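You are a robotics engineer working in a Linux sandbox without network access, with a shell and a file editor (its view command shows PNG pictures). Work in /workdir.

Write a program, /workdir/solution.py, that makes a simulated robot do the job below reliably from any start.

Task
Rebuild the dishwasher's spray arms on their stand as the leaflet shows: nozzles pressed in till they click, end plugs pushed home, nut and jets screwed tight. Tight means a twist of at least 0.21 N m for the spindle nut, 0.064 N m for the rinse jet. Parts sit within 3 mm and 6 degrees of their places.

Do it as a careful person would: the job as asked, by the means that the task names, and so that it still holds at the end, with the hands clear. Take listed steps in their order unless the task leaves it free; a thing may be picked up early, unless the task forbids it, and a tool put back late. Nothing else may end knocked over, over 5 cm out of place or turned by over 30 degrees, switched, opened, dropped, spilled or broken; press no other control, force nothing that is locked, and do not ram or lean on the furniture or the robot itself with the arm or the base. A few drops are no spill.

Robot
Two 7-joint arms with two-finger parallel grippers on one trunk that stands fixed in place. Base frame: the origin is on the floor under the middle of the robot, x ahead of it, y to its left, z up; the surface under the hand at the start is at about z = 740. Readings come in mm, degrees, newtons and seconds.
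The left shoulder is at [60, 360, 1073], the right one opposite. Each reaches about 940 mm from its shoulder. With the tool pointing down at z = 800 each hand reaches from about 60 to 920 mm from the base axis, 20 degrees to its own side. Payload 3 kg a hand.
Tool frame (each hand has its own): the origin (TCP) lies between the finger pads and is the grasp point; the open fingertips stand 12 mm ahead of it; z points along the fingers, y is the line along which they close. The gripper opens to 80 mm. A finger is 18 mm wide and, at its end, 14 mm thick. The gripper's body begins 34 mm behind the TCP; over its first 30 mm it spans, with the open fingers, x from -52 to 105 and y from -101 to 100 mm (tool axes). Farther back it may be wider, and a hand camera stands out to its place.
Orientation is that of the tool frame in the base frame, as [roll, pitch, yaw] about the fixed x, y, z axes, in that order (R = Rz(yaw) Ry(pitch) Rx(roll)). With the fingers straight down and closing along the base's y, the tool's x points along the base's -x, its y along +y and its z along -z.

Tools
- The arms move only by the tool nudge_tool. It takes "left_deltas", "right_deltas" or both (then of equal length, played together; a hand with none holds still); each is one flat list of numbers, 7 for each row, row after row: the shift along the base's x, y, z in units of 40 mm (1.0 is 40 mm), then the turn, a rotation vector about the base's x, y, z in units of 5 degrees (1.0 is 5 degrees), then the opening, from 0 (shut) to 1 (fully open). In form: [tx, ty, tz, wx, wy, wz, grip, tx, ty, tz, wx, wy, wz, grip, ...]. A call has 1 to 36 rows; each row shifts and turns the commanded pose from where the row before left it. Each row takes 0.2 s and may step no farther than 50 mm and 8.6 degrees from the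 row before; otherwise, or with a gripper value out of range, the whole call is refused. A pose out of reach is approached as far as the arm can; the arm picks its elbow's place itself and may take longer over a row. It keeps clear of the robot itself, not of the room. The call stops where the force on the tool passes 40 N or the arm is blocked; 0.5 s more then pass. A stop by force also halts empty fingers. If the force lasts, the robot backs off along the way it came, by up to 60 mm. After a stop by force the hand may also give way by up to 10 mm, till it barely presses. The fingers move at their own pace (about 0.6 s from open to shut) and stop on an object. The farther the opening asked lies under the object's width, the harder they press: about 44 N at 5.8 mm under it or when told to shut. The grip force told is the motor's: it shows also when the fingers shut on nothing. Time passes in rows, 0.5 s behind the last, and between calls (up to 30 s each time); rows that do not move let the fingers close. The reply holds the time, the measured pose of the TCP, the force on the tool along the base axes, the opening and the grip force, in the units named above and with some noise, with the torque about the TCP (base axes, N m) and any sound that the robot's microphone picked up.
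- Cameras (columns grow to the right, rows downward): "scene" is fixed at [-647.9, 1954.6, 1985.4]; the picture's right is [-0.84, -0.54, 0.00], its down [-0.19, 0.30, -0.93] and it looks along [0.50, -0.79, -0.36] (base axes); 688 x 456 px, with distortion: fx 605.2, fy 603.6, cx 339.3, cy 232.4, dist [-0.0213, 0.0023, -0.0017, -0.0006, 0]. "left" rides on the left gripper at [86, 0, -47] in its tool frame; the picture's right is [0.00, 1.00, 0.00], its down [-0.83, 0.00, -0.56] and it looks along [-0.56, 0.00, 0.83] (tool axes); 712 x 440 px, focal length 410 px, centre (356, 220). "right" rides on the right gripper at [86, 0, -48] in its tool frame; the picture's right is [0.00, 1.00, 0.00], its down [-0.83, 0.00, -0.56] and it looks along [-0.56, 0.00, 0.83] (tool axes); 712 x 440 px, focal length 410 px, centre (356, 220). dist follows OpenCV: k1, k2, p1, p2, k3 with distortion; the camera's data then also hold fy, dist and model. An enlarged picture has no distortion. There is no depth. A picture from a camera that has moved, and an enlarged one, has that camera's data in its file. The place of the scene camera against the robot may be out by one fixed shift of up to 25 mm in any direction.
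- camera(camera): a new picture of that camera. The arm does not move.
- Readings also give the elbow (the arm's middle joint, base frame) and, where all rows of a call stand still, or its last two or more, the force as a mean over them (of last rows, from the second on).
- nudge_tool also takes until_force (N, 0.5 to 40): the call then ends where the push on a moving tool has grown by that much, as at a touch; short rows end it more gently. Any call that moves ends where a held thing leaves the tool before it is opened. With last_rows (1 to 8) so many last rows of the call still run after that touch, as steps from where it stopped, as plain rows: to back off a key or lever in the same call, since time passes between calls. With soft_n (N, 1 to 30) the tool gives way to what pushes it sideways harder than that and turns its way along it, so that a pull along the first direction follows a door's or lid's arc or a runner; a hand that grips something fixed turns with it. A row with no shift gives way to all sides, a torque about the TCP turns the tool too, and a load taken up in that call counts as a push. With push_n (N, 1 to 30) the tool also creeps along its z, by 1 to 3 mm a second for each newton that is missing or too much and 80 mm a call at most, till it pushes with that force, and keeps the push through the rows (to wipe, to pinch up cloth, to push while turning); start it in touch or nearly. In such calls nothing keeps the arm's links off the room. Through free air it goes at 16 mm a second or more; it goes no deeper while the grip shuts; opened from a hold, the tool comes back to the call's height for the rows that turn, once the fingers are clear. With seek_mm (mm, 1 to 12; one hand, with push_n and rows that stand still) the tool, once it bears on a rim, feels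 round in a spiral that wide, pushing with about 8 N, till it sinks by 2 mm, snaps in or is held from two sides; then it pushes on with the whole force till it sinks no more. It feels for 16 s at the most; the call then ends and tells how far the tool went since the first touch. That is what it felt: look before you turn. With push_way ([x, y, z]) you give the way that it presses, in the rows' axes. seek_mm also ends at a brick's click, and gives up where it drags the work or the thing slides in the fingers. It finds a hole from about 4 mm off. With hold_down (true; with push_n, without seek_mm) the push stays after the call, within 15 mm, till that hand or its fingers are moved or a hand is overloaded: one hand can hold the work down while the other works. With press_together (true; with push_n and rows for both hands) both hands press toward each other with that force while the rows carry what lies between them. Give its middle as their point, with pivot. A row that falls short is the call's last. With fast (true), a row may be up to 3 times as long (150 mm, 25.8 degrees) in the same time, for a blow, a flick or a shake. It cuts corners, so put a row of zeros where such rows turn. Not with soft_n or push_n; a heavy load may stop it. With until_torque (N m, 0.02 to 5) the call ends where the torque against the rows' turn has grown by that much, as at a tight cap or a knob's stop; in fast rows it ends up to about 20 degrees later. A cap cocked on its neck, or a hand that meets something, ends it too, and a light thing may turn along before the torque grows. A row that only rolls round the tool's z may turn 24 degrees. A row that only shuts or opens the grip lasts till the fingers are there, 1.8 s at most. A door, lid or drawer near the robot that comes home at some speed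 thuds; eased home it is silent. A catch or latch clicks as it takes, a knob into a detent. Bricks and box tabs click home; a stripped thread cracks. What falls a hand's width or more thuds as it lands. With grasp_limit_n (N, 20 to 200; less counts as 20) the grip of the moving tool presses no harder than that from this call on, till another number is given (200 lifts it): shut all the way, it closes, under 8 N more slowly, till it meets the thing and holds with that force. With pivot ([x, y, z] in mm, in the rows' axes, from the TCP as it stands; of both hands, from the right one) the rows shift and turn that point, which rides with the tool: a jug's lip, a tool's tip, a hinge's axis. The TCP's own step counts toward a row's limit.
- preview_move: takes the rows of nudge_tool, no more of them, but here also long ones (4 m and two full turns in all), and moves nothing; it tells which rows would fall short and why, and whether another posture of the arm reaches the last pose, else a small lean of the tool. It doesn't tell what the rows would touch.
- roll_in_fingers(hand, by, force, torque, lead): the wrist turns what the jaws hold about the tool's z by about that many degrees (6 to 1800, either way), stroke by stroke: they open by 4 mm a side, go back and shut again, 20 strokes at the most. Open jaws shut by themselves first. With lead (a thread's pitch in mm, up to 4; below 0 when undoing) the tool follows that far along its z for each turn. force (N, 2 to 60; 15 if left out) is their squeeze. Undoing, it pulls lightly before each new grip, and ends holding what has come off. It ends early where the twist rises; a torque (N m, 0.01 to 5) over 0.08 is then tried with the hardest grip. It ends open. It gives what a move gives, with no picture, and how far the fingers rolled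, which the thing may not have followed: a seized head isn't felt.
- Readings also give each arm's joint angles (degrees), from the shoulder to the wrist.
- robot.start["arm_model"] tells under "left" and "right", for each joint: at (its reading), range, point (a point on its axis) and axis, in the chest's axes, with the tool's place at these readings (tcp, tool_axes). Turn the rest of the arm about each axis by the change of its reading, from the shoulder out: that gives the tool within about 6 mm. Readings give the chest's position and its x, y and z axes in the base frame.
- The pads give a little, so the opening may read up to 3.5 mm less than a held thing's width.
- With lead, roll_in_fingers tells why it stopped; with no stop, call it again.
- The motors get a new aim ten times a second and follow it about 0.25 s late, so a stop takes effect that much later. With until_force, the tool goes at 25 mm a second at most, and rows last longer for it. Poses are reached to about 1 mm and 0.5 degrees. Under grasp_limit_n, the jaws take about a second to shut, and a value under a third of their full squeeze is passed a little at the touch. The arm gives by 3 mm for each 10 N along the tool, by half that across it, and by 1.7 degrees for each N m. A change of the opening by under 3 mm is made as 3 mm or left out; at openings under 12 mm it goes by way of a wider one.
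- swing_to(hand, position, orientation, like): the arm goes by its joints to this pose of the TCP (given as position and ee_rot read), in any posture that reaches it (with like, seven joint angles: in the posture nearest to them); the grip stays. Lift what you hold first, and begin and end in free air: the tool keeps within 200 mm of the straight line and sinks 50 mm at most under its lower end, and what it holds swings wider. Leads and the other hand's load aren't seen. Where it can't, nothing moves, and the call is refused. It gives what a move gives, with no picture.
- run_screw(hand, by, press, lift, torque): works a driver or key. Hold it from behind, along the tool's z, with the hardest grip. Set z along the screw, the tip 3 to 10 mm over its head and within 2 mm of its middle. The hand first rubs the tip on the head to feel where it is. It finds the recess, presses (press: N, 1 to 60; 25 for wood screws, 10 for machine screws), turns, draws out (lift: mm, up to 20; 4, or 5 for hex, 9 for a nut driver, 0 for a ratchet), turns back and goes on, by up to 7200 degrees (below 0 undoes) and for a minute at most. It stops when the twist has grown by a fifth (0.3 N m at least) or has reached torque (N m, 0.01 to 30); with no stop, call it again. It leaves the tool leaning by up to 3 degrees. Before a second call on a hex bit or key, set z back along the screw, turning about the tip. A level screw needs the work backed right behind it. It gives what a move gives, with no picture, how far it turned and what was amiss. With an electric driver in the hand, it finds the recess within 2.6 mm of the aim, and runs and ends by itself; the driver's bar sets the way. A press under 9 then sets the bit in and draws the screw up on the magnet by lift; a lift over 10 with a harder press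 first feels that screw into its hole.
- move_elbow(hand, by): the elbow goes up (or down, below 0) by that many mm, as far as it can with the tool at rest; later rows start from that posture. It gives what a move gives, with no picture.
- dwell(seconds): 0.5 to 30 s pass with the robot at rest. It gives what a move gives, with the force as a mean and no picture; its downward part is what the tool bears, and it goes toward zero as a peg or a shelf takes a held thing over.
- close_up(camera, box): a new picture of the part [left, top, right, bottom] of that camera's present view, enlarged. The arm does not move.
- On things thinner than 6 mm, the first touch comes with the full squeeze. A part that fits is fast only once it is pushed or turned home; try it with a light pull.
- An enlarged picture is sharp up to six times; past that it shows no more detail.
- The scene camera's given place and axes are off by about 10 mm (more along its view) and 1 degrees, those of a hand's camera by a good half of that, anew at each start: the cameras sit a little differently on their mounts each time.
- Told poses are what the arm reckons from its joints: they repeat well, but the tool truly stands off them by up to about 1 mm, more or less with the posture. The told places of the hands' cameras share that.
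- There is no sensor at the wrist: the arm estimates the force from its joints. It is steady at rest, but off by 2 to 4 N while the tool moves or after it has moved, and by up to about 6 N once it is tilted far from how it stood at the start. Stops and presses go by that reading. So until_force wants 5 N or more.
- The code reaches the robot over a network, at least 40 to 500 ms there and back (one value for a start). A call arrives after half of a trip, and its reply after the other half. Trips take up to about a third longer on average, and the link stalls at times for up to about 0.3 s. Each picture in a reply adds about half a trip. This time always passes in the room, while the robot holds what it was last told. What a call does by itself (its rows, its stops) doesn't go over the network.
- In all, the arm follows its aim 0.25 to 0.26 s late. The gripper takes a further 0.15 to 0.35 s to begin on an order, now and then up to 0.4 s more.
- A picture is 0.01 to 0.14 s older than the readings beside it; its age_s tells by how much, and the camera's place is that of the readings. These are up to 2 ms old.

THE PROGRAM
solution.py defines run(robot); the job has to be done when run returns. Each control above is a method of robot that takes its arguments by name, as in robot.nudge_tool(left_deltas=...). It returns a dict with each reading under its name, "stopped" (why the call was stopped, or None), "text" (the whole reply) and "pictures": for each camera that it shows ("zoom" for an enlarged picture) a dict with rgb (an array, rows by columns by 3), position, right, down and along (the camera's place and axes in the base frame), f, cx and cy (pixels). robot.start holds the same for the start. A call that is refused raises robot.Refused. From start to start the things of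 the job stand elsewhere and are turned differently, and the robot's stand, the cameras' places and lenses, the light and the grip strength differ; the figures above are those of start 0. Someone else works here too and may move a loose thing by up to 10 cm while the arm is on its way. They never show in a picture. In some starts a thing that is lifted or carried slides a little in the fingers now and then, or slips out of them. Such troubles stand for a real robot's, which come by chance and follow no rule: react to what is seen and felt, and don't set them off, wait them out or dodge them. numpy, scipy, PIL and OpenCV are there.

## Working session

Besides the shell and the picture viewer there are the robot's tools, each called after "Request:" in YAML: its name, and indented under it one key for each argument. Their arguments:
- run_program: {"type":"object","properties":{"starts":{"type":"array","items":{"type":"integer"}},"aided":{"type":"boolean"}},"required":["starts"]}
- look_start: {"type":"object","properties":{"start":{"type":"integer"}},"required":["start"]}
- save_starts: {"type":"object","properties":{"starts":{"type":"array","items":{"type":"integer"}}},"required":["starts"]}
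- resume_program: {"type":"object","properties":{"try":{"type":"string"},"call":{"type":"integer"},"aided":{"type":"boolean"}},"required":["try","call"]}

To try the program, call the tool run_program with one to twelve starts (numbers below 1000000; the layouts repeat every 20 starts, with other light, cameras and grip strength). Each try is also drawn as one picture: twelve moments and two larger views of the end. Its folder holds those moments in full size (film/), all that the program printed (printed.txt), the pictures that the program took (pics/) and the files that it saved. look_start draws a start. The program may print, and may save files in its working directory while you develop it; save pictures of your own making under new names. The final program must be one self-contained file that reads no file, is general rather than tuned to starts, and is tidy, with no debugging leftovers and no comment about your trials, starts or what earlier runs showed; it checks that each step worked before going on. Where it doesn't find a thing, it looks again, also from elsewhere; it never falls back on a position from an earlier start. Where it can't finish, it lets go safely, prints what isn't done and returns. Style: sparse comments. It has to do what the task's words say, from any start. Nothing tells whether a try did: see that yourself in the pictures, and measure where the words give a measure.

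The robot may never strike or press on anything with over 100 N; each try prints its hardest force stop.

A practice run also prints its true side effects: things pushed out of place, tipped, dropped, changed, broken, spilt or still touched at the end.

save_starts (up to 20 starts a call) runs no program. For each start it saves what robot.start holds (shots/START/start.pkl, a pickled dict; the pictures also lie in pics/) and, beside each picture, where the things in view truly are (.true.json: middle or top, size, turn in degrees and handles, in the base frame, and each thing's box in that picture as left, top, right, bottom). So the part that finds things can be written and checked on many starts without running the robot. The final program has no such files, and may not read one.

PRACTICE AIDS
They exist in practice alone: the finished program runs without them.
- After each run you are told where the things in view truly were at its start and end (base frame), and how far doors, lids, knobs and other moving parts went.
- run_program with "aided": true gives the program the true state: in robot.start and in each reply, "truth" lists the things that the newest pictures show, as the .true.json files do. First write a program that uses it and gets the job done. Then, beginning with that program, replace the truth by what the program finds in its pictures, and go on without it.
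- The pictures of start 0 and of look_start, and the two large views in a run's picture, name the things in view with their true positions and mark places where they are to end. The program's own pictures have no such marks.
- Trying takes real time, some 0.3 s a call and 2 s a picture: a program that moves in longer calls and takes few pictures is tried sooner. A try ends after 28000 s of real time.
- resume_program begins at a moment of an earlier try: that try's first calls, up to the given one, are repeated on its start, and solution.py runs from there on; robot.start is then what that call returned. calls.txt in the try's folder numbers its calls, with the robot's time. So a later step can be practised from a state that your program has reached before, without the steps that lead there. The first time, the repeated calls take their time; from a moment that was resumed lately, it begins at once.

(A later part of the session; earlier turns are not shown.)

```bash
cd /workdir; wc -c src/*.py; sed -n 1,290p src/h_job.py
```

```text
  8956 src/a_geom.py
  9611 src/b_parts.py
 16381 src/c_fit.py
 10714 src/d_arm.py
  6815 src/e_site.py
 13387 src/f_plan.py
  9166 src/g_crew.py
 30034 src/h_job.py
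105064 total
# ---------------------------------------------------------------- taking and laying down

class Handler(Crew):
    def hover(self, tool, height):
        """A pose over a tool pose from which the camera sees its place well."""
        yaw, pitch = yaw_and_pitch(tool.R)
        camera = tool.R @ MOUNT.p
        height = max(height, 0.55 * norm(camera[:2]) - camera[2])
        return tool.shifted(EZ * height + rz(yaw) @ EX * 30 * max(0, np.sin(np.radians(pitch))))

    def vantage(self, arm, start, points, share=1.0, bodies=()):
        """The nearest pose to start from which the camera sees that share of the points; if need be with the camera raised."""
        terrain, inward, (yaw, pitch) = self.site.terrain(), unit(arm.pivots[0] - start.p), yaw_and_pitch(start.R)
        shifts = sorted(grid((120, 120, 20), 20, rz(yaw)) + 20 * EZ, key=lambda s: norm(s) - 0.2 * s @ inward)
        for more, shift in itertools.product((0, 15, 30) if pitch < 0 else (0,), shifts):
            pose = Pose(start.p + shift, start.R @ ry(more))
            if arm.would_see(pose, points, bodies) >= share and terrain.headroom(pose(arm.outline()), 15) > 10:
                if arm.solve([pose])[1][0] > 4:
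                    return pose
        return start.shifted(20 * EZ)

    def feasible(self, plan, thing):
        arm, pick, place = plan.arm, plan.start @ plan.grasp, plan.goal @ plan.grasp
        there = self.route(arm, arm.aim, self.hover(pick, 45)) + [pick]
        on = self.route(arm, pick, self.hover(place, 60), (thing, plan.grasp.inv())) + [place]
        back = (arm.pivots[0] - place.p) * (1, 1, 0)
        clear = place.p + 130 * EZ + unit(back) * np.clip(norm(back) - 600, 0, 200)
        on += arm.glide(self.hover(place, 60), Pose(clear, stance(yaw_and_pitch(place.R)[0])))
        places = [place.shifted(s.p - plan.goal.p) for s in plan.seat.stations()] if plan.seat else [place]
        for path, tools, pose in ((there, [pick], plan.start), (there + on, places, plan.goal)):
            step = 1 + len(path) // 30
            if arm.solve(tools)[1].min() < 1.5 or not arm.can([p for k, p in enumerate(path) if k % step == 0 or p in (pick, place)]):
                self.planner.shun(arm, pose(thing.shape.middle), tools[0].R, 10.0)
                return False
        return True

    def plan(self, thing, seats):
        for _ in range(12):
            plan = self.planner.plan(thing, seats)
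            log('plan', thing.name, plan.arm.side, round(plan.cost, 1), 'final' if plan.seat else 'RELAY', thing.pose.p, np.round(yaw_and_pitch((plan.start @ plan.grasp).R)), plan.goal.p, np.round(yaw_and_pitch((plan.goal @ plan.grasp).R)), plan.grasp.p, plan.width, plan.gap)
            self.call_out(plan.arm)
            if plan.arm.contorted:
                log('CONTORTED', plan.arm.joints)
                self.rise(plan.arm)
            if self.feasible(plan, thing):
                return plan
        raise Trouble(f'the {thing.name} is out of reach')

    def find_under(self, arm, thing):
        """Measures a thing from just above it. Gives whether it is where it was; if not, it is searched for."""
        wide = arm.look()
        if thing.host:
            bearer, there = self.stand, self.sight_mounted(thing, wide)
        else:
            self.sight_near(wide, thing.middle, but=thing)
            bearer, there = thing, self.sight(thing, [wide], 8)
            if there and thing.shape.radius < 50:
                self.sight(thing, [arm.look(around(thing.middle, thing.shape.radius))], 2)
        if not there:
            bearer.lose()
            self.search(bearer, [wide])
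        return there

    def approach(self, thing, seats):
        """Brings a hand over the thing, and looks till the plan suits what is there."""
        plan = self.plan(thing, seats)
        for _ in range(5):
            arm, before, over = plan.arm, thing.pose, self.hover(plan.start @ plan.grasp, 45)
            arm.opening = min(plan.width + 30, 80)
            if thing.shape.radius < 50 and not thing.host:
                over = self.vantage(arm, over, thing.pose(thing.kind.core), 0.8, self.site.bodies(but=thing))
            self.travel(arm, over)
            if self.find_under(arm, thing) and angle(before.R[2], thing.pose.R[2]) < 5 and norm(before.gap(thing.pose)) < 20:
                plan.start = thing.pose @ before.inv() @ plan.start
                tool, terrain = plan.start @ plan.grasp, self.site.terrain()
                for plan.gap in (plan.gap, GAP, TIGHT):
                    if self.planner.crowding(terrain, tool.p[None], tool.R[None], np.array([plan.width]), [plan.gap])[0] < np.inf:
                        return plan
            plan = self.plan(thing, seats)
        raise Trouble(f'found no free grasp on the {thing.name}')

    def grip(self, thing, plan):
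        arm, tool = plan.arm, plan.start @ plan.grasp
        arm.opening = plan.width + 2 * plan.gap
        self.travel(arm, tool.shifted(EZ * 24), margin=3)
        arm.close_in(tool.shifted(EZ * 24), 0.6)
        blocked = arm.press(tool.p - arm.pose.p, 9, 4)
        if not blocked:
            arm.move(tool, within=0.5)
            arm.set_jaws(0)
        log('grip', thing.name, arm.width, plan.width, tool.gap(arm.pose))
        if blocked or not -3.8 - 3 * (not plan.seat) < arm.width - plan.width < 1.4:
            self.planner.shun(arm, plan.start(thing.shape.middle), tool.R, 1.0)
            raise Trouble(f'the fingers did not close on the {thing.name}')
        held, planned = arm.pose.inv() @ plan.start, plan.grasp.inv()
        arm.load, thing.held = (thing, Pose((held.p[0], planned.p[1], held.p[2]), planned.R)), True
        arm.came_from, arm.other_holds = tool, [arm.load[1] @ plan.start.inv() @ pose for pose in thing.kind.rockings(plan.start)[1:]]

    def check_load(self, arm):
        """Measures where the part sits in the fingers: it may have slid down, and a long one may have tipped."""
        (thing, held), shape = arm.load, arm.load[0].shape
        arm.check_hold()
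        view = arm.look(around((arm.pose @ held)(shape.middle), shape.radius + 3))
        view.blockers.pop()
        bodies, tool, long = self.site.bodies(), view.tool, shape.radius > 50
        # The distance from the camera is hard to see, so a part is only shifted across the line of sight.
        sight, across = unit((tool @ held)(shape.middle) - view.camera.p), tool.R[:, 1]
        axes = np.column_stack([np.cross(across, sight), across, sight])

        def measure(guess, doubt):
            pose, merit = fit([view], shape, guess, (0.4, 0.4, 0.3 * long, 0, long, 0), 1.5, bodies, axes)
            log('   hyp', held.gap(tool.inv() @ pose), round(merit, 2))
            return merit - doubt, merit, pose

        def slid(tilt):
            guess = tool @ Pose(EZ * PAD, ry(tilt)) @ held.shifted(-EZ * PAD)
            return home_in([view], shape, guess.shifted(-7.5 * EZ), (6 * long, 0, 10.5), 1.5, 0, bodies, rz(yaw_and_pitch(tool.R)[0]))

        found = [measure(tool @ held, 0)]
        if found[0][0] < 0.6:
            found += [measure(slid(tilt), 0.12) for tilt in (range(-10, 11, 2) if long else [0])]
            found += [measure(home_in([view], shape, tool @ other, (3, 0, 0), 0.8, 0, bodies, axes), 0.08) for other in arm.other_holds]
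        _, merit, seen = max(found, key=lambda f: f[0])
        log('load', view.n, thing.name, held.gap(view.tool.inv() @ seen), round(merit, 2), arm.width)
        DRAW.append((view.n, thing.name, seen.p, seen.R))
        if merit > SURE + 0.1 * (seen is not found[0][2]):
            arm.load = thing, tool.inv() @ seen

    def let_go(self, arm, pose):
        thing = arm.load[0]
        arm.set_jaws(arm.width + 7)
        thing.held, arm.load = False, None
        thing.place(pose)
        arm.back_off(EZ * 25)

    def lay(self, arm, tool, lands):
        self.travel(arm, self.hover(tool, 30))
        arm.move(tool.shifted(EZ * 10))
        arm.press(EZ * -18, 5, 1.2)
        log('laid', tool.gap(arm.pose), arm.force)
        arm.move(arm.pose.shifted(EZ * 0.5))
        self.let_go(arm, lands)

    def rise(self, arm):
        if arm.pose.p[2] < 980:
            arm.back_off(EZ * (980 - arm.pose.p[2]))
        if arm.contorted and arm.pose.p[2] > 950:
            arm.unwind()

    def recover(self, arm):
        """After trouble: brings the hand up, and lays a held part back where it came from."""
        if arm.parked and not arm.load:
            return
        arm.ease()
        if arm.load and arm.load[0].host:
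            self.let_go(arm, arm.pose @ arm.load[1])
        elif arm.load and arm.width < 6:
            thing, arm.load = arm.load[0], None
            thing.place(arm.pose)
            thing.lose()
        elif not arm.load and arm.opening == 0:
            arm.set_jaws(arm.width + 8)
        self.rise(arm)
        if arm.load:
            self.lay(arm, arm.came_from, arm.load[0].pose)
            self.rise(arm)

    def topple(self, thing):
        """Tips a spray arm that lies on its side back onto its underside, with the shut fingertips against its hub."""
        arm, hub = self.nearest_arm(thing.middle), thing.shape.hulls[1]

        def stroke(tool_yaw):
            way = unit(-thing.pose.R[:, 2] * (1, 1, 0))
            face = thing.pose(EZ * hub[:, 2].max())
            tip = vec(*face[:2], thing.pose(hub)[:, 2].max() - 8)
            start = Pose(tip + 12 * EZ - way * 15, stance(heading(way) + tool_yaw))
            return start, start.shifted(way * 27)

        terrain = self.site.terrain(but=thing)
        free = [yaw for yaw in (0, 180) if arm.solve(stroke(yaw))[1].min() > 4
                and min(terrain.headroom(pose(np.vstack([HAND, finger_points(0)])), 2) for pose in stroke(yaw)) > 1]
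        if not free:
            raise Trouble(f'found no way to turn the {thing.name} over')
        arm.opening = 40.0
        self.travel(arm, self.hover(stroke(free[0])[0], 60))
        if self.sight(thing, [arm.look()], 8):
            start, end = stroke(free[0])
            arm.opening = 0.0
            arm.move(start.shifted(EZ * 20), within=0.7)
            if not arm.press(EZ * -20, 7, 3):
                arm.press(end.p - start.p, 12, 3)
            arm.back_off(EZ * 60)
        thing.lose()


# ---------------------------------------------------------------- the job

HOME = 2.2


class Job(Handler):
    def __init__(self, robot):
        super().__init__(robot)
        stand = self.stand
        self.wash, rinse = (next(t for t in self.site.things if t.shape is s) for s in (WASH_ARM, RINSE_ARM))
        wash = self.wash
        self.steps = [[Seat('bush', stand, (0, 0, 30), 77)], [Seat('wash', stand, (0, 0, 34), 73)],
                      *[[Seat(colour, wash, (x, 0, 18), 7) for x in xs] for colour, xs in WASH_HOLES.items()],
                      [Seat('plug', wash, (k * 159, 0, 9), 16, ry(-90 * k)) for k in (-1, 1)],
                      [Seat('coupling', wash, (0, 0, 18), 55)], [Seat('rinse', wash, (0, 0, 38), 35, rz(90))],
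                      [Seat('ring', stand, (0, 0, 88), 19)], [Seat('nut', stand, (0, 0, 96), 11)],
                      [Seat('jet', rinse, (x, 0, 12), 6) for x in RINSE_HOLES]]

    def find_stand(self, views=()):
        self.stand.lose()
        self.search(self.stand, views)

    def arrive(self, arm, tool):
        """Comes down to a pose by the stand once that is seen from above. Gives whether it was still there."""
        self.travel(arm, aloft(tool, arm.outline()))
        view = arm.look()
        if self.sight(self.stand, [view], 5) is False:
            self.find_stand([view])
            return False
        self.travel(arm, tool)
        return True

    def aim_at(self, arm, seat):
        """Measures the seat from where the hand is. Gives whether it is there."""
        wide = arm.look()
        on_stand = self.sight(self.stand, [wide], 5)
        if seat.host is not self.stand:
            on_stand = self.sight(seat.host, [wide], 5) or (seat.on_spindle and on_stand)
        if not on_stand:
            return False
        close, bearer = arm.look(around(seat.mouth, 14)), self.stand if seat.on_spindle else seat.host
        # In a flat view a slight error in height is a large one along the bench, so the height is measured too.
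        bodies, mouth = self.site.bodies(but=bearer), bearer.pose.inv()(seat.mouth)
        pose = fit([wide], bearer.shape, bearer.pose, (3, 3, 1.5, 0.3, 0.3, 1), 2, bodies)[0]
        pose = fit([wide, close], bearer.shape, pose, (2, 2, 1, 0.2, 0.2, 1), 1.2, bodies)[0]
        pose, merit = fit([close], bearer.shape, pose, (1, 1, 0, 0, 0, 0), 0.8, bodies)
        log('mouth', close.n, bearer.name, pose(mouth) - seat.mouth, round(merit, 2))
        DRAW.append((close.n, bearer.name, pose.p, pose.R))
        if merit > 0.35:
            bearer.place(bearer.pose.shifted((pose(mouth) - seat.mouth) * (1, 1, 0)))
        return merit > 0.35

    def entered(self, arm, seat):
        """Whether a held nozzle is seen to stand in its hole."""
        view, bodies = arm.look(around(seat.pose.p + 8 * EZ, 16)), self.site.bodies()
        view.blockers.pop()
        pose = home_in([view], NOZZLE, seat.pose.shifted(4 * EZ), (1, 1, 3.5), 0.5, 0, bodies)
        pose, merit = fit([view], NOZZLE, pose, (0.5, 0.5, 0.5, 1.5, 1.5, 0), 1.5, bodies)
        log('entered', view.n, seat.pose.gap(pose), round(merit, 2))
        DRAW.append((view.n, 'blue nozzle', pose.p, pose.R))
        return merit > SURE and seat.short(pose) < 5.5

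    def drive(self, arm, seat):
        """Moves the held part home from just before its hole or shaft. Gives whether it got there."""
        shape, way = seat.kind.shape, seat.way

        def short():
            return seat.short(arm.pose @ arm.load[1])

        def advance(to, force, step):
            # The arm gives more along the tool than across it, so a firm push with a slanting tool has to lean.
            share = arm.pose.R[:, 2] @ way
            lean = 0.3 * share * (arm.pose.R[:, 2] - share * way) * (force > 10)
            touched = arm.press((way + lean) * (short() - to), force, step)
            log('advance', to, force, touched, round(short(), 1), arm.force, arm.clicked)
            arm.check_hold()
            return touched

        # The fingertips may meet the host before the part is home.
        spare = self.site.terrain().headroom(arm.pose.shifted(way * short())(finger_points(arm.width)), 0)
        arm.clicked = False
        for attempt in range(4):
            if shape is NOZZLE:
                advance(1, 8, 1.2)
                if short() < 8.5:
                    advance(-9, 24, 1.5)
                if arm.clicked or short() < 4.5 and (arm.load[0].host or self.entered(arm, seat)):
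                    return True
                if short() < 4.5:
                    arm.back_off(EZ * 15)
                    raise Trouble(f'the {seat.kind.name} missed its hole')
            elif shape is PLUG:
                advance(1, 6, 1.2)
                touched = short() < 5 and advance(-10, 11, 1.0)
                if short() < 2.5:
```

```bash
cd /workdir; sed -n 291,603p src/h_job.py
```

```text
                    return touched or short() > -8.5
            elif shape in THREADS:
                touched = advance(-3, 6, 1.0)
                if shape is NUT or short() < 4.6:
                    return touched or short() > -1.5
            else:
                if short() < seat.lead - 5 or not advance(seat.lead - 6, 7, 1.2):
                    if short() < 16 or not advance(14, 7, 3):
                        advance(-5, 7, 1.5)
                if short() < 1.8 - min(spare, 0):
                    return short() > -4
            arm.ease()
            if attempt and shape in (COUPLING, RINSE_ARM) and short() < 12:
                part = arm.pose @ arm.load[1]
                arm.move(Pose(part.p + 2 * EZ, rz(3.0 * attempt * (-1) ** attempt) @ part.R) @ arm.load[1].inv())
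            arm.feel(way)
        return False

    def insert(self, thing, plan):
        arm, seat = plan.arm, plan.seat
        turned = seat.pose.inv() @ plan.goal

        def tool(before):
            return (seat.pose @ turned @ arm.load[1].inv()).shifted(-seat.way * before)

        for _ in range(3):
            if not self.arrive(arm, self.vantage(arm, self.hover(tool(seat.lead + 6), 22), around(seat.mouth, 10))):
                continue
            self.check_load(arm)
            if not self.aim_at(arm, seat):
                self.find_stand()
                continue
            terrain = self.site.terrain()
            for pose in (tool(seat.short(station)) for station in seat.stations()):
                room = min(terrain.headroom(pose(finger_points(arm.width)), 0) + 2, terrain.headroom(pose(HAND), 1))
                if room < 0 or arm.solve([pose])[1][0] < 0:
                    self.planner.shun(arm, plan.goal(thing.shape.middle), pose.R, 10.0)
                    raise Trouble(f'the grasp on the {thing.name} leaves no room at its place')
            self.travel(arm, tool(seat.lead + 3).shifted(EZ * 12), margin=4)
            arm.move(tool(seat.lead + 3), step=6, within=0.35)
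            log('over', tool(seat.lead + 3).gap(arm.pose), arm.force)
            if self.drive(arm, seat):
                thing.attach(seat.host)
                seat.part = thing
                return self.leave(arm, seat)
            arm.look()
            arm.back_off(-seat.way * (seat.lead + 5 - seat.short(arm.pose @ arm.load[1])))
        self.planner.shun(arm, plan.goal(thing.shape.middle), tool(0).R, 3.0)
        raise Trouble(f'the {thing.name} did not go on')

    def leave(self, arm, seat):
        """Lets go of a part in its seat and checks it. A threaded one is screwed tight first if the grasp allows it."""
        thing, held = arm.load
        grasp, fast = held.inv(), arm.clicked or thing.shape not in (NOZZLE, *THREADS)
        if thing.shape in THREADS and norm(grasp.p[:2]) < 2 and grasp.R[2, 2] < -0.995:
            fast = self.screw(arm, seat)
        else:
            arm.ease()
            self.let_go(arm, arm.pose @ held)
        seat.done = self.confirm(arm, seat) < (3.5 if thing.shape is PLUG else HOME) and fast
        truth(thing.name.split()[-1], 'stand', 'wash arm')

    def screw(self, arm, seat):
        """Gives whether the part got tight at its seat."""
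        thing, held = arm.load
        pitch, torque, least = THREADS[thing.shape]
        thing.place(arm.pose @ held)
        thing.held, arm.load = False, None
        short, twist = seat.short(thing.pose), 0.0
        for _ in range(7):
            twist = arm.twist(min(1800, 360 * (max(short, 0) / pitch + 0.8)), torque, pitch)
            before, short = short, self.inspect(arm, seat)
            log('rolled', twist, before, short); truth(thing.name.split()[-1], 'stand', 'rinse arm', 'wash arm')
            if short is None or twist >= least or short > max(HOME, before - 0.7):
                break
            if before < 1 and short < 1:
                torque = least
        if twist and short and short > HOME:
            arm.twist(-400, 2 * torque, -pitch)
            arm.set_jaws(arm.width + 7)
        arm.back_off(EZ * 25)
        return twist >= least

    def inspect(self, arm, seat):
        """Measures a part at its seat from where the hand is. Gives how far it is short of home, or None if it isn't seen."""
        thing, shape = seat.part, seat.part.shape
        view, felt = arm.look(), seat.short(thing.pose)
        self.sight(seat.host, [view], 5)
        bodies, way = self.site.bodies(but=thing), seat.way
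        home = Pose(seat.pose.p, swing(thing.pose.R[:, 2], seat.pose.R[:, 2]) @ thing.pose.R)
        if shape.radius < 50:
            view = arm.look(around(home(shape.middle) - way * felt / 2, shape.radius + 6))
        yaws, spin = range(0, 60, 6) if shape is JET else [0], 3 * (thing.kind.order < 24)

        def guess(start, heights):
            offsets = np.outer(heights, -way if start is home else start.R[:, 2])
            score = slide([view], shape, start, offsets, yaws, 0.8, bodies)
            k, j = np.unravel_index(score.argmax(), score.shape)
            return score.max(), Pose(start.p + offsets[j], rz(yaws[k]) @ start.R)

        def measure(start, shift, tilt, doubt):
            pose, merit = fit([view], shape, start, (shift, shift, 0.6, tilt, tilt, spin), 1.5, bodies)
            merit *= min(1.0, 0.7 + tint([view], thing.kind, pose, bodies))
            log('   hyp', home.gap(pose), round(merit, 2))
            return merit - doubt, merit, pose

        # Where the part felt home, another place has to look clearly better.
        doubt = 0.08 * (felt < HOME and shape not in THREADS)
        found = [measure(guess(home, np.arange(-1.5, 1.6, 0.5))[1], 0.6, 1, 0),
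                 measure(guess(home, np.arange(2, min(seat.lead, max(felt, 0) + 6) + 2, 0.5))[1], 0.6, 1, doubt)]
        if thing.kind.stem and max(f[1] for f in found) < 0.62:
            starts = [home.turned(turn(rz(a) @ EX * lean), home.p - EZ) for lean in (7, 14, 21) for a in range(0, 360, 30)]
            starts = sorted((guess(s, np.arange(2, 7.1, 0.5)) for s in starts), key=lambda g: -g[0])[:4]
            found += [measure(start, 0.4, 3, doubt + 0.08) for _, start in starts]
        best = max(found, key=lambda f: f[0])
        (_, merit, pose), leaning = best, found.index(best) > 1
        log('inspect', view.n, thing.name, home.gap(pose), round(seat.short(pose), 1), round(merit, 2))
        DRAW.append((view.n, thing.name, pose.p, pose.R))
        if merit < SURE:
            return None
        short = seat.short(pose)
        thing.place(pose if leaning else Pose(home.p - way * short * (short > HOME), rz(home.gap(pose)[5]) @ home.R))
        return max(short, HOME) if leaning else short

    def confirm(self, arm, seat):
        """Like inspect, but from more sides if need be. A part that isn't there is given up as lost."""
        for yaw in (0, 70, -70, None):
            short = self.inspect(arm, seat)
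            if short is not None:
                return short
            if yaw is not None:
                self.look_at(arm, seat, yaw)
        thing, seat.part, seat.done = seat.part, None, False
        thing.lose()
        raise Trouble(f'the {thing.name} is not in its place')

    def look_at(self, arm, seat, yaw=0):
        arm.opening = 80.0
        view = self.gaze(arm, seat.pose.p, yaw, 5, 200)
        if not self.sight(self.stand, [view], 5):
            self.find_stand([view])
            self.gaze(arm, seat.pose.p, yaw, 5, 200)

    def poke(self, seat):
        """Presses a half-way nozzle home with the shut fingertips."""
        arm = self.nearest_arm(seat.pose.p)
        arm.opening, arm.clicked = 30.0, False
        if not self.arrive(arm, self.hover(self.planner.poke(arm, seat.pose.p + 21 * EZ), 40)):
            return
        self.confirm(arm, seat)
        if seat.lean > 4:
            return
        tool = self.planner.poke(arm, seat.pose.p + 21 * EZ)
        arm.opening = 0.0
        self.travel(arm, tool.shifted(EZ * 15))
        arm.move(tool, within=0.7)
        firm = False
        for force in (22, 31):
            if not arm.clicked:
                firm = arm.press(EZ * -22, force, 1.5)
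                log('poke', arm.pose.p - seat.pose.p, arm.force, arm.clicked)
        arm.back_off(EZ * 30)
        arm.set_jaws(40)
        short = self.confirm(arm, seat)
        seat.done = short < HOME and (arm.clicked or firm and short < 0.7)
        if not seat.done:
            raise Trouble(f'the {seat.part.name} did not click')

    def regrip(self, seat):
        """Takes hold of a part that is in its seat but not yet home, sets it upright and brings it there."""
        plan = self.approach(seat.part, [seat])
        arm = plan.arm
        self.grip(seat.part, plan)
        if seat.kind.stem and seat.lean > 2:
            part = arm.pose @ arm.load[1]
            upright = Pose(seat.pose.p + EZ * seat.short(part), swing(part.R[:, 2], EZ) @ part.R)
            arm.fly(straight(arm.aim, upright @ arm.load[1].inv(), 1, 3))
        if not self.drive(arm, seat):
            raise Trouble(f'the {seat.part.name} did not go home')
        self.leave(arm, seat)

    def bring_home(self, seat):
        """Finishes a part that is in its seat. One that only slides in is first measured from the side."""
        shape = seat.kind.shape
        if shape is NOZZLE and seat.lean <= 4:
            return self.poke(seat)
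        if shape not in (NOZZLE, *THREADS):
            arm = self.nearest_arm(seat.pose.p)
            self.look_at(arm, seat, wrap(heading(seat.pose.R[:, 1]) - arm.bearing(seat.pose.p), 180))
            seat.done = self.confirm(arm, seat) < (0.8 if shape is PLUG else HOME)
        if not seat.done:
            self.regrip(seat)

    def centre_wash_arm(self):
        """The wash arm has play on its bush, and the coupling needs its socket right round the spindle."""
        wash, seat = self.wash, self.steps[1][0]
        for _ in range(4):
            arm = self.nearest_arm(wash.middle)
            arm.opening = 80.0
            view = self.gaze(arm, seat.mouth, 0, 30, 160)
            if not (self.sight(self.stand, [view], 5) and self.sight(wash, [view], 5)):
                self.find_stand([view])
                continue
            close = arm.look(around(seat.mouth - 25 * EZ, 20))
            for thing in (self.stand, wash):
                pose, merit = fit([close], thing.shape, thing.pose, (1, 1, 0, 0, 0, 0), 1.2, self.site.bodies(but=thing))
                DRAW.append((close.n, thing.name, pose.p, pose.R))
                thing.place(pose)
            shift, spin = (seat.pose.p - wash.pose.p) * (1, 1, 0), wrap(seat.pose.yaw - wash.pose.yaw, 180)
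            log('centre', shift, spin); truth('stand', 'wash arm')
            if norm(shift) < 0.8:
                return
            plan = self.approach(wash, [seat])
            arm, goal = plan.arm, Pose(wash.pose.p + shift, rz(spin) @ wash.pose.R) @ wash.pose.inv()
            self.grip(wash, plan)
            arm.move(goal @ plan.start @ plan.grasp, step=1, within=0.3)
            self.let_go(arm, goal @ wash.pose)

    def reclaim(self, thing, seats):
        """A part that was lost over a seat may have dropped into it. Gives whether it has."""
        seat = min(seats, key=lambda seat: norm(seat.pose.p - thing.pose.p))
        if norm((seat.pose.p - thing.pose.p)[:2]) > 25 + 20 * (thing.shape.radius > 50):
            return False
        arm, seat.part = self.nearest_arm(seat.pose.p), thing
        thing.attach(seat.host)
        try:
            for yaw in (0, 70):
                thing.place(seat.pose.shifted(-seat.way * min(seat.lead, 12) / 2))
                self.look_at(arm, seat, yaw)
                if self.inspect(arm, seat) is None:
                    raise Trouble('not there')
            return True
        except Trouble:
            seat.part = None
            thing.lose()
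            return False

    def fit_one(self, seats):
        loose = [t for t in self.site.all(seats[0].kind) if not t.host]
        # A lost part may be in the way, and lying ones need the most room, so these go first; one that gave trouble waits.
        thing = min(loose, key=lambda t: (t.snags, -1 if t.lost else round(abs(t.pose.R[2, 2]))))
        thing.snags += 1
        if thing.lost and thing.pose and self.reclaim(thing, seats):
            return
        if thing.lost or thing.snags > 2:
            thing.lost = True
            self.search(thing)
        if thing.shape in (WASH_ARM, RINSE_ARM) and abs(thing.pose.R[2, 2]) < 0.5:
            return self.topple(thing)
        if thing.shape is COUPLING:
            self.centre_wash_arm()
        plan = self.approach(thing, seats)
        self.grip(thing, plan)
        thing.snags = 0
        plan.arm.fly(straight(plan.arm.aim, plan.arm.aim.shifted(EZ * 12), 4), settle=0)
        if plan.seat:
            self.insert(thing, plan)
        else:
            self.lay(plan.arm, plan.goal @ plan.arm.load[1].inv(), plan.lands)

    def do_step(self, seats):
        troubles, shaken = 0, False
        for _ in range(12 + 12 * len(seats)):
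            try:
                for arm in self.arms * shaken:
                    self.recover(arm)
                shaken, begun = False, [seat for seat in seats if seat.part and not seat.done]
                if begun:
                    self.bring_home(begun[0])
                elif all(seat.done for seat in seats):
                    return
                else:
                    self.fit_one([seat for seat in seats if not seat.part])
                dump(self, 'step')
            except (Trouble, self.robot.Refused) as trouble:
                log('TROUBLE', trouble)
                troubles, shaken = troubles + 1, True
                if troubles > 8 + 2 * len(seats):
                    raise
        raise Trouble(f'could not fit the {seats[0].kind.name}')

    def check_plugs(self):
        """The plugs are a sliding fit, and may have worked their way out a little during the later steps."""
        seats = next(seats for seats in self.steps if seats[0].kind.shape is PLUG)
        for seat in seats:
            seat.done = False
        self.do_step(seats)

    def work(self):
        self.survey()
        for seats in self.steps:
            self.do_step(seats)
        self.check_plugs()

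    def withdraw(self):
        for arm in self.arms:
            try:
                self.recover(arm)
                self.park(arm)
            except (Trouble, self.robot.Refused) as trouble:
                print(f'The {arm.side} hand could not be cleared: {trouble}')


def run(robot):
    job = Job(robot)
    try:
        job.work()
    except (Trouble, robot.Refused) as trouble:
        print(f'Stopped: {trouble}.')
    finally:
        job.withdraw()
    undone = [seat.kind.name for seats in job.steps for seat in seats if not seat.done]
    print('Not done: ' + ', '.join(undone) if undone else 'The spray arms are rebuilt.')
```

```bash
cd /workdir; cat src/f_plan.py src/g_crew.py
```

```text
# ---------------------------------------------------------------- choosing grasps

PAD = 3.25
GAP, TIGHT = 3.0, 1.5
PITCH_STEP, YAW_STEP, STEEPEST = 7.5, 15, 52.5


def on_axis(p, R):
    """Whether a grasp lets the wrist turn the part about its own axis."""
    return (np.abs(p[..., :2]).max(-1) < 0.5) & (R[..., 2, 2] < -0.999)


class Grasps:
    """Tool poses in a part's frame, with their widths and a cost for how poorly they hold."""

    def __init__(self, kind):
        p, R, width, cost = [], [], [], []
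        for grip in kind.grips:
            u, v = (a.ravel() for a in np.meshgrid(*[np.linspace(-h, h, 13 if h else 1) for h in grip.half]))
            for tilt, flip in itertools.product(np.arange(0, 360, PITCH_STEP), (0, 180)):
                axes = ry(tilt) @ rz(flip)
                for side, back in itertools.product((0, -2.5, 2.5, -5, 5), np.arange(0, 10.6, 1.3)):
                    patch = (np.c_[u, 0 * u, v] @ axes)[:, ::2] + (side, back)
                    patch = patch[(np.abs(patch).max(1) < 8.2) & (np.abs(patch).sum(1) < 14)]
                    extent = norm(np.ptp(patch, axis=0)) if len(patch) else 0
                    if extent >= min(5.0, 1.6 * max(grip.half)):
                        tool = grip.frame @ Pose(axes @ vec(-side, 0, -back - PAD), axes)
                        p.append(tool.p), R.append(tool.R), width.append(grip.width)
                        cost.append(0.2 * max(0, 13 - extent) + 0.05 * norm(patch.mean(0)) + 0.03 * abs(side)
                                    + 0.02 * norm(grip.frame.p - kind.shape.middle) + grip.cost)
        self.p, self.R, self.width, self.cost = map(np.array, (p, R, width, cost))
        self.turns = np.array(kind.turns)
        if kind.shape in THREADS:
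            self.cost += 5 * ~on_axis(self.p, self.R)

    def from_above(self, pose):
        """For each turn of the part and each grasp, whether the jaws close level and point down."""
        up = pose.R[2] @ self.turns
        return (np.abs(up @ self.R[:, :, 1].T) < 0.125) & (up @ self.R[:, :, 2].T < -np.cos(np.radians(STEEPEST + 1)))


class Plan:
    """Which arm takes a thing how, and where the thing goes with that grasp."""

    def __init__(self, cost, arm=None, grasp=None, width=None, start=None, goal=None):
        self.cost, self.arm, self.grasp, self.width = cost, arm, grasp, width
        self.start, self.goal, self.gap = start, goal, GAP
        self.seat = self.lands = None


def yaw_and_pitch(R):
    yaw = np.arctan2(-R[..., 0, 1], R[..., 1, 1])
    return np.degrees(yaw), np.degrees(np.arctan2(-R[..., 0, 2] * np.cos(yaw) - R[..., 1, 2] * np.sin(yaw), -R[..., 2, 2]))


def placed(points, p, R):
    return np.einsum('nij,kj->nki', R.astype(np.float32), points.astype(np.float32), optimize=True) + p[:, None].astype(np.float32)


class Planner:
    def __init__(self, arms, site):
        self.arms, self.site, self.tables, self.sets, self.failures = arms, site, {}, {}, []

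    def grasps(self, kind):
        if kind not in self.sets:
            self.sets[kind] = Grasps(kind)
        return self.sets[kind]

    def strain(self, arm, point, R):
        """A cost for each of the tool axes R at a point: how near the arm comes to its limits, and how it has fared there."""
        key = arm.side, *np.round(point / 12)
        pitches = np.arange(-STEEPEST, STEEPEST + 1, PITCH_STEP)
        if key not in self.tables:
            stances = [stance(y, p) for y in range(0, 360, YAW_STEP) for p in pitches]
            room = arm.solve([Pose(point - 8 * S[:, 2] + 6 * EZ, S) for S in stances])[1].reshape(-1, len(pitches))
            self.tables[key] = np.where(room < 4, np.inf, 0.08 * np.maximum(0, 22 - room) + 0.002 * np.maximum(0, 60 - room))
        yaw, pitch = yaw_and_pitch(R)
        cost = self.tables[key][np.round(yaw / YAW_STEP).astype(int) % (360 // YAW_STEP),
                                np.clip(np.round((pitch + STEEPEST) / PITCH_STEP).astype(int), 0, len(pitches) - 1)]
        for which, where, (bad_yaw, bad_pitch), penalty in self.failures:
            if which is arm and norm(where - point) < 15:
                off = np.maximum(np.abs(wrap(yaw - bad_yaw)) / YAW_STEP, np.abs(pitch - bad_pitch) / PITCH_STEP)
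                cost = cost + np.where(off < 0.6, penalty, 0) + 1.5 * (off < 1.6)
        return cost

    def shun(self, arm, point, R, cost):
        """Notes a stance that didn't work, so that another is tried next."""
        self.failures.append((arm, point, yaw_and_pitch(R), cost))

    @staticmethod
    def crowding(terrain, p, R, width, gaps):
        """A cost for how near the hand comes to things, infinite where it would touch."""
        cost = np.zeros(len(p))
        tests = [(None, gap, int(gap != TIGHT), 1.0, np.inf) for gap in gaps] + [(HAND[::9], 0, 3, 2.0, np.inf), (HAND, 0, 3, 2.0, np.inf)]
        tests += [(None, gaps[-1], 2, 2.0, 0.5), (HAND, 0, 6, 5.0, 1.0), (HAND[::2], 0, 11, 9.0, 0.5)]
        for points, gap, margin, above, penalty in tests:
            for w in np.unique(width):
                cloud, todo = finger_points(w + 2 * gap) if points is None else points, (width == w) & (cost < np.inf)
                for k in np.array_split(np.flatnonzero(todo), 1 + todo.sum() * len(cloud) // 1000000):
                    cost[k[terrain.headroom(placed(cloud, p[k], R[k]), margin) < above]] += penalty
        return cost

    def options(self, kind, poses, terrain, gaps, allowed=True, staying=False):
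        """For each arm and grasp, the least cost of holding a thing in all the poses, and in which of its turns."""
        g = self.grasps(kind)
        turns, upright = g.turns, g.from_above(poses[0])
        s, k = np.nonzero(upright & allowed)
        R, point = poses[0].R @ turns[s] @ g.R[k], poses[0](kind.shape.middle)
        reach = {}
        for arm in self.arms:
            strain = np.max([self.strain(arm, pose(kind.shape.middle), R) for pose in poses], 0)
            away = np.abs(wrap(yaw_and_pitch(R)[0] - yaw_and_pitch(arm.pose.R)[0]))
            reach[arm] = strain + (0.004 if staying else 0.001) * away + 0.001 * max(0, -arm.sign * point[1])
        cost = np.where(np.min(list(reach.values()), 0) < np.inf, (yaw_and_pitch(R)[1] / 35) ** 2, np.inf)
        for pose in poses:
            ok = cost < np.inf
            p = pose(np.einsum('nij,nj->ni', turns[s[ok]], g.p[k[ok]]))
            cost[ok] += self.crowding(terrain, p, R[ok], g.width[k[ok]], gaps)
        best = {}
        for arm in self.arms:
            table = np.full(upright.shape, np.inf)
            table[s, k] = cost + reach[arm]
            best[arm] = table.min(0), table.argmin(0)
        return best

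    def pair(self, thing, picks, places, goal):
        g, plans = self.grasps(thing.kind), []
        for arm in self.arms:
            cost = g.cost + picks[arm][0] + places[arm][0]
            k = cost.argmin()
            start, end = (Pose(R=thing.kind.turns[o[arm][1][k]]) for o in (picks, places))
            plans.append(Plan(cost[k], arm, Pose(g.p[k], g.R[k]), g.width[k], thing.pose @ start, goal @ end))
        return min(plans, key=lambda plan: plan.cost)

    def poke(self, arm, point):
        """The best upright pose with the shut fingertips just over a point."""
        R = np.array([stance(yaw) for yaw in range(0, 360, YAW_STEP)])
        p = np.tile(point + 14.5 * EZ, (len(R), 1))
        away = np.abs(wrap(yaw_and_pitch(R)[0] - yaw_and_pitch(arm.pose.R)[0]))
        crowding = self.crowding(self.site.terrain(), p, R, np.zeros(len(R)), [0])
        k = np.argmin(self.strain(arm, point, R) + 0.004 * away + np.minimum(crowding, 20))
        return Pose(p[k], R[k])

    def spots(self, terrain, thing, count):
        """Free level places, the roomiest first. The bench is only known to go as far as the large things on it."""
        corner = vec(300, -520)
        xy = np.moveaxis(np.mgrid[corner[0]:780:5, corner[1]:520:5], 0, -1)
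        large = np.vstack([pose(shape.cloud)[:, :2] for shape, pose in self.site.bodies() if shape in (BOARD, STAND)])
        bench = np.zeros(xy.shape[:2], np.uint8)
        cv2.fillConvexPoly(bench, cv2.convexHull(np.round((large - corner)[:, ::-1] / 5).astype(np.int32)), 1)
        height, score = terrain.height(xy, 3), np.zeros(xy.shape[:2])
        for floor in FLOORS[:2]:
            level = cv2.distanceTransform(bench & terrain.level_with(xy, floor), cv2.DIST_L2, 3) * 5
            free = cv2.distanceTransform((height < floor + 1.5).astype(np.uint8), cv2.DIST_L2, 3) * 5
            score += (level > thing.shape.radius + 14) * (200 + np.minimum(free, 110) + np.minimum(level, 45))
        score -= 0.1 * np.linalg.norm(xy - thing.middle[:2], axis=-1) + 0.1 * np.abs(xy[..., 1])
        found = []
        while len(found) < count and score.max() > 0:
            i, j = np.unravel_index(score.argmax(), score.shape)
            found.append(vec(*xy[i, j], height[i, j]))
            cv2.circle(score, (int(j), int(i)), 22, 0, -1)
        return found

    def plan(self, thing, seats):
        """The best way to bring a thing to one of the seats, or else to lay it down so that there is one."""
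        kind, full, clear = thing.kind, self.site.terrain(), self.site.terrain(but=thing)
        for gap in (GAP, TIGHT):
            picks = self.options(kind, [thing.pose], full, [gap], staying=True)
            takes = np.min([cost for cost, _ in picks.values()], 0) < np.inf
            plans = []
            for seat, lenient in itertools.product(seats, (False, True) if kind.shape is NOZZLE else (True,)):
                plan = self.pair(thing, picks, self.options(kind, seat.stations(lenient), clear, [0, GAP], takes), seat.pose)
                plan.seat, plan.cost = seat, plan.cost + 1.5 * (lenient and kind.shape is NOZZLE)
                plans.append(plan)
            best = min(plans, key=lambda plan: plan.cost)
            if best.cost > 12 and takes.any() and not thing.host:
                best = min(best, self.relay(thing, seats, picks, clear), key=lambda plan: plan.cost)
            if best.cost < np.inf:
                roomy = full.headroom((best.start @ best.grasp)(finger_points(best.width + 14)), 2) > 1
                best.gap = 7.0 if roomy else gap
                return best
        raise Trouble(f'found no way to take the {thing.name}')

    def relay(self, thing, seats, picks, clear):
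        kind, plans = thing.kind, []
        ends = [self.options(kind, seat.stations(), clear, [0, GAP]) for seat in seats[:2]]
        ends = {arm: (np.min([e[arm][0] for e in ends], 0), ends[0][arm][1]) for arm in self.arms}
        fits = np.min([cost for cost, _ in ends.values()], 0) < np.inf
        g, spots = self.grasps(kind), self.spots(clear, thing, 4)
        for laid, rest in kind.lays:
            costs = g.cost + np.min([cost for cost, _ in picks.values()], 0) + np.where(g.from_above(laid).any(0), 0, np.inf)
            takes = costs <= min(np.sort(costs)[120], 99)
            period = 360 / kind.order if abs(rest.R[2, 2]) > 0.99 else 360
            tipped = abs(rest.R[2, 2] - thing.pose.R[2, 2]) > 0.3
            for spot, yaw in itertools.product(spots, np.arange(0, period, 30)) if takes.any() else ():
                # The last resort is to get the thing to a roomier place, and to plan anew from there.
                there, detour = Pose(spot, rz(yaw)), 70 + 0.05 * abs(spot[0] - 520) if norm(spot - thing.middle) > 60 else np.inf
                first = self.pair(thing, picks, self.options(kind, [there @ laid], clear, [GAP], takes), there @ laid)
                if first.cost < np.inf:
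                    then = self.pair(thing, self.options(kind, [there @ rest], clear, [GAP], fits), ends, Pose())
                    first.cost += 2 + min(then.cost, 60 if tipped else detour)
                    first.lands = there @ rest
                    plans.append(first)
        return min(plans, key=lambda plan: plan.cost, default=Plan(np.inf))


class Seat:
    """Where a part belongs on its host, and how far before that it meets its hole or shaft."""

    def __init__(self, kind, host, at, lead, R=None):
        self.kind, self.host, self.at, self.lead = KINDS[kind], host, Pose(at, R), lead
        self.on_spindle = norm(self.at.p[:2]) < 1
        self.part, self.done = None, False

    @property
    def pose(self):
        pose = self.host.pose @ self.at
        if self.on_spindle:
            pose.p[:2] = (self.host.host or self.host).pose.p[:2]
        return pose

    @property
    def way(self):
        return self.pose.R[:, 2] if self.kind.shape is PLUG else -EZ

    @property
    def mouth(self):
        """The hole, or the spindle's top."""
        if self.on_spindle:
            return self.pose.p + self.lead * EZ
        return self.pose.p + self.way * 14 * (self.kind.shape is PLUG)

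    @property
    def lean(self):
        return angle(self.part.pose.R[:, 2], self.pose.R[:, 2])

    def short(self, pose):
        """How far a part in that pose still has to go."""
        return float((self.pose.p - pose.p) @ self.way)

    def stations(self, lenient=True):
        """The poses in which the hand has to have room. A nozzle can be let go short of its seat, and pressed after."""
        befores = {PLUG: (0, self.lead + 6), NOZZLE: (3 * lenient,)}.get(self.kind.shape, (0,))
        return [self.pose.shifted(-self.way * before) for before in befores]
# ---------------------------------------------------------------- moving about and looking

SURVEY = ((470, 380, 31), (660, 350, 18), (600, 100, -20), (620, 100, 8), (480, 110, 29))
FRINGES = ((400, 130, 40), (400, 420, 40), (560, 560, 30), (720, 480, 0), (720, 200, -10))


def around(point, size):
    return point + grid((size,) * 3, size)


def aloft(tool, points):
    """The tool pose, raised till its points would clear the stand wherever that has been moved to."""
    return tool.shifted(EZ * max(0, TABLE + SPINDLE_TOP + 15 - tool(points)[:, 2].min()))


class Crew:
    """The two arms and what they know of the bench."""

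    def __init__(self, robot):
        self.robot, self.site = robot, Site()
        self.arms = [Arm(robot, 'right'), Arm(robot, 'left')]
        self.planner = Planner(self.arms, self.site)
        self.stand = self.site.things[0]

    def route(self, arm, start, goal, load=None, margin=15):
        """Up, across and down, clear of everything known."""
        terrain, points = self.site.terrain(but=load and load[0]), arm.outline(load)
        way = [start] + arm.glide(start, goal)
        top = float(max(p.p[2] + margin - terrain.headroom(p(points), margin) for p in way))
        if norm((goal.p - start.p)[:2]) > 150:
            top = max(top, *(aloft(p, points).p[2] for p in way if p.p[2] < 1000), 0)
        over, above = (Pose((*p.p[:2], max(top, p.p[2])), p.R) for p in (start, goal))
        up, down = straight(start, over, 35) + [over], [above] + straight(above, goal, 30)
        return (up if top > start.p[2] else []) + arm.glide(over, above) + (down if top > goal.p[2] else [])

    def raise_to(self, arm, height):
        if arm.aim.p[2] < height:
            arm.fly(self.route(arm, arm.aim, Pose((*arm.aim.p[:2], height), arm.aim.R)), settle=0)

    def park(self, arm):
        if not arm.parked:
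            self.raise_to(arm, 940)
            arm.fly(self.route(arm, arm.aim, arm.home), settle=0)
            if arm.joints[1] < -35:
                arm.lift_elbow()

    def call_out(self, arm):
        """Gives one arm the room over the bench."""
        self.park(self.arms[arm is self.arms[0]])
        if arm.parked:
            arm.unwind()

    def travel(self, arm, goal, margin=15):
        self.call_out(arm)
        arm.fly(self.route(arm, arm.aim, goal, arm.load, margin))

    def nearest_arm(self, point):
        return min(self.arms, key=lambda arm: norm(arm.pivots[0] - point) + 0.2 * norm(arm.pose.p - point))

    def gaze(self, arm, point, yaw, pitch, distance):
        """Takes a picture with the point in its middle, from the nearest stance that the arm can take."""
        changes = sorted(itertools.product(range(-120, 121, 30), range(0, -61, -10)), key=lambda c: abs(c[0]) / 10 - c[1])
        stances = [stance(arm.bearing(point) + yaw + more_yaw, pitch + more_pitch) for more_yaw, more_pitch in changes]
        poses = [Pose(point - R @ (MOUNT.p + distance * MOUNT.R[:, 2]), R) for R in stances]
        terrain = self.site.terrain()
        for pose, room in zip(poses, arm.solve(poses)[1]):
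            if room > 8 and terrain.headroom(pose(arm.outline()), 15) > 12:
                self.travel(arm, pose)
                return arm.look()
        raise Trouble('found no place to look from')

    def scan(self, arm, places=SURVEY):
        views = []
        arm.opening = 80.0
        for x, y, pitch in places:
            self.travel(arm, Pose((x, arm.sign * y, 1060), stance(0, pitch)))
            views.append(arm.look())
        if arm.cast is None:
            arm.cast = np.median([v.cast for v in views], 0)
        for view in views:
            view.cast = arm.cast
        return views

    def spot_stand(self, view):
        """The stand's pose as a camera sees it whose mount isn't known yet."""
        for guess in [self.stand.pose] * bool(self.stand.pose) + [None]:
            guess = guess or (guesses([view], self.stand.kind, Pose(), TABLE, BENCH, 1) or [Pose()])[0]
            pose = home_in([view], STAND, guess, (24, 24, 24), 4, 3)
            pose, merit = fit([view], STAND, pose, (3, 3, 3, 1, 1, 1), 1.5)
            if merit > 0.5:
                return pose

    def calibrate(self, arm, views):
        best = np.inf
        for _ in range(4):
            seen = next(filter(None, map(self.spot_stand, views[::-1])), None)
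            if not seen:
                views = self.scan(arm)
                continue
            self.stand.place(Pose((*seen.p[:2], TABLE), rz(seen.yaw)))
            middle, views, poses = seen.p * (1, 1, 0) + EZ * (TABLE + 25), [], []
            for yaw, pitch, distance in ((0, -15, 270), (-65, 0, 250), (65, 0, 250), (0, 15, 290)):
                views.append(self.gaze(arm, middle, yaw, pitch, distance))
                poses.append(self.spot_stand(views[-1]))
            if all(poses):
                mount, pose, scatter = find_mount(views, poses)
                log('mount', arm.side, MOUNT.gap(mount), ps(pose), scatter)
                if scatter < best:
                    best, arm.mount = scatter, mount
                    self.stand.place(pose)
                if scatter < 1.25:
                    break
        if best > 2:
            raise Trouble('could not see the stand well enough to trust the cameras')

    def survey(self):
        views = []
        for arm in self.arms:
            arm.move(Pose((*arm.aim.p[:2], 1060), arm.aim.R))
        for arm in self.arms:
            own = self.scan(arm)
            self.calibrate(arm, own)
            for view in own:
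                view.camera = view.tool @ arm.mount
            views += own
        self.park(self.arms[1])
        self.refresh(views)

    def sight(self, thing, views, spread=4.0):
        """Checks a resting thing against pictures and notes its pose. Gives whether it is there (None: not in view)."""
        poses = [thing.pose] if thing.host else thing.kind.rockings(thing.pose)
        pose, merit = max((self.site.settle(views, thing, guess, spread) for guess in poses), key=lambda found: found[1] or 0)
        log('sight', views[0].n, thing.name, thing.pose.gap(pose), merit and round(merit, 2))
        DRAW.append((views[0].n, thing.name, pose.p, pose.R))
        if merit is None:
            return None
        if merit > SURE:
            thing.place(pose)
        return bool(merit > SURE)

    def sight_mounted(self, thing, view):
        """Checks the stand, and the spray arms from there up to a fitted part. Gives whether the last in view is there."""
        below = self.sight_mounted(thing.host, view) if thing.host else None
        own = self.sight(thing, [view], 5) if thing.shape.radius > 50 else None
        return below if own is None else own

    def sight_near(self, view, point, but=None):
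        for thing in self.site.things:
            if thing.present and thing is not but and not thing.host:
                if np.linalg.norm(thing.pose(thing.shape.cloud) - point, axis=1).min() < 70:
                    self.sight(thing, [view])

    def refresh(self, views, wanted=None, region=BENCH, least=SURE):
        """Brings what is known in line with new pictures. A wanted thing is looked for in any way that it can lie."""
        doubted = []
        for thing in self.site.things:
            if thing.present and not thing.host and thing.shape is not LEAFLET:
                core = thing.pose(thing.kind.core)
                plain = [v for v in views if v.shows(core, self.site.bodies(but=thing)).mean() > 0.6]
                if plain and not self.sight(thing, plain):
                    doubted.append(thing)
        for thing in doubted:
            thing.lost = True
        for kind in map(KINDS.get, STOCK):
            sought = bool(wanted) and kind is wanted.kind
            self.site.find(views, kind, not wanted, region, least if sought or not wanted else 0.6)
        for thing in doubted:
            thing.lost = False

    def search(self, thing, views=()):
        """Looks for a lost thing: round its last place from several sides, then all over the bench."""
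        views = list(views)
        if thing.pose:
            last, reach = thing.middle, 130 + thing.shape.radius
            last[2] = min(last[2], FLOORS[0])
            region = np.maximum(last[:2] - reach, BENCH[0]), np.minimum(last[:2] + reach, BENCH[1])
            arm = next((arm for arm in self.arms if arm.load), None) or self.nearest_arm(last)
            arm.opening = 0.0 if arm.load else 80.0
            for yaw in (0, 60, -60):
                views.append(self.gaze(arm, last, yaw, 15, 350))
                if len(views) > 1 or thing.shape.radius > 50:
                    self.refresh(views, thing, region, SURE + 0.12)
                if not thing.lost:
                    return
        if not any(arm.load for arm in self.arms):
            for places, least in ((SURVEY, SURE + 0.1), (FRINGES, SURE + 0.1), (SURVEY, SURE)):
                self.refresh([view for arm in self.arms for view in self.scan(arm, places)], thing, least=least)
                if not thing.lost:
                    return
        raise Trouble(f'could not find the {thing.name}')
```

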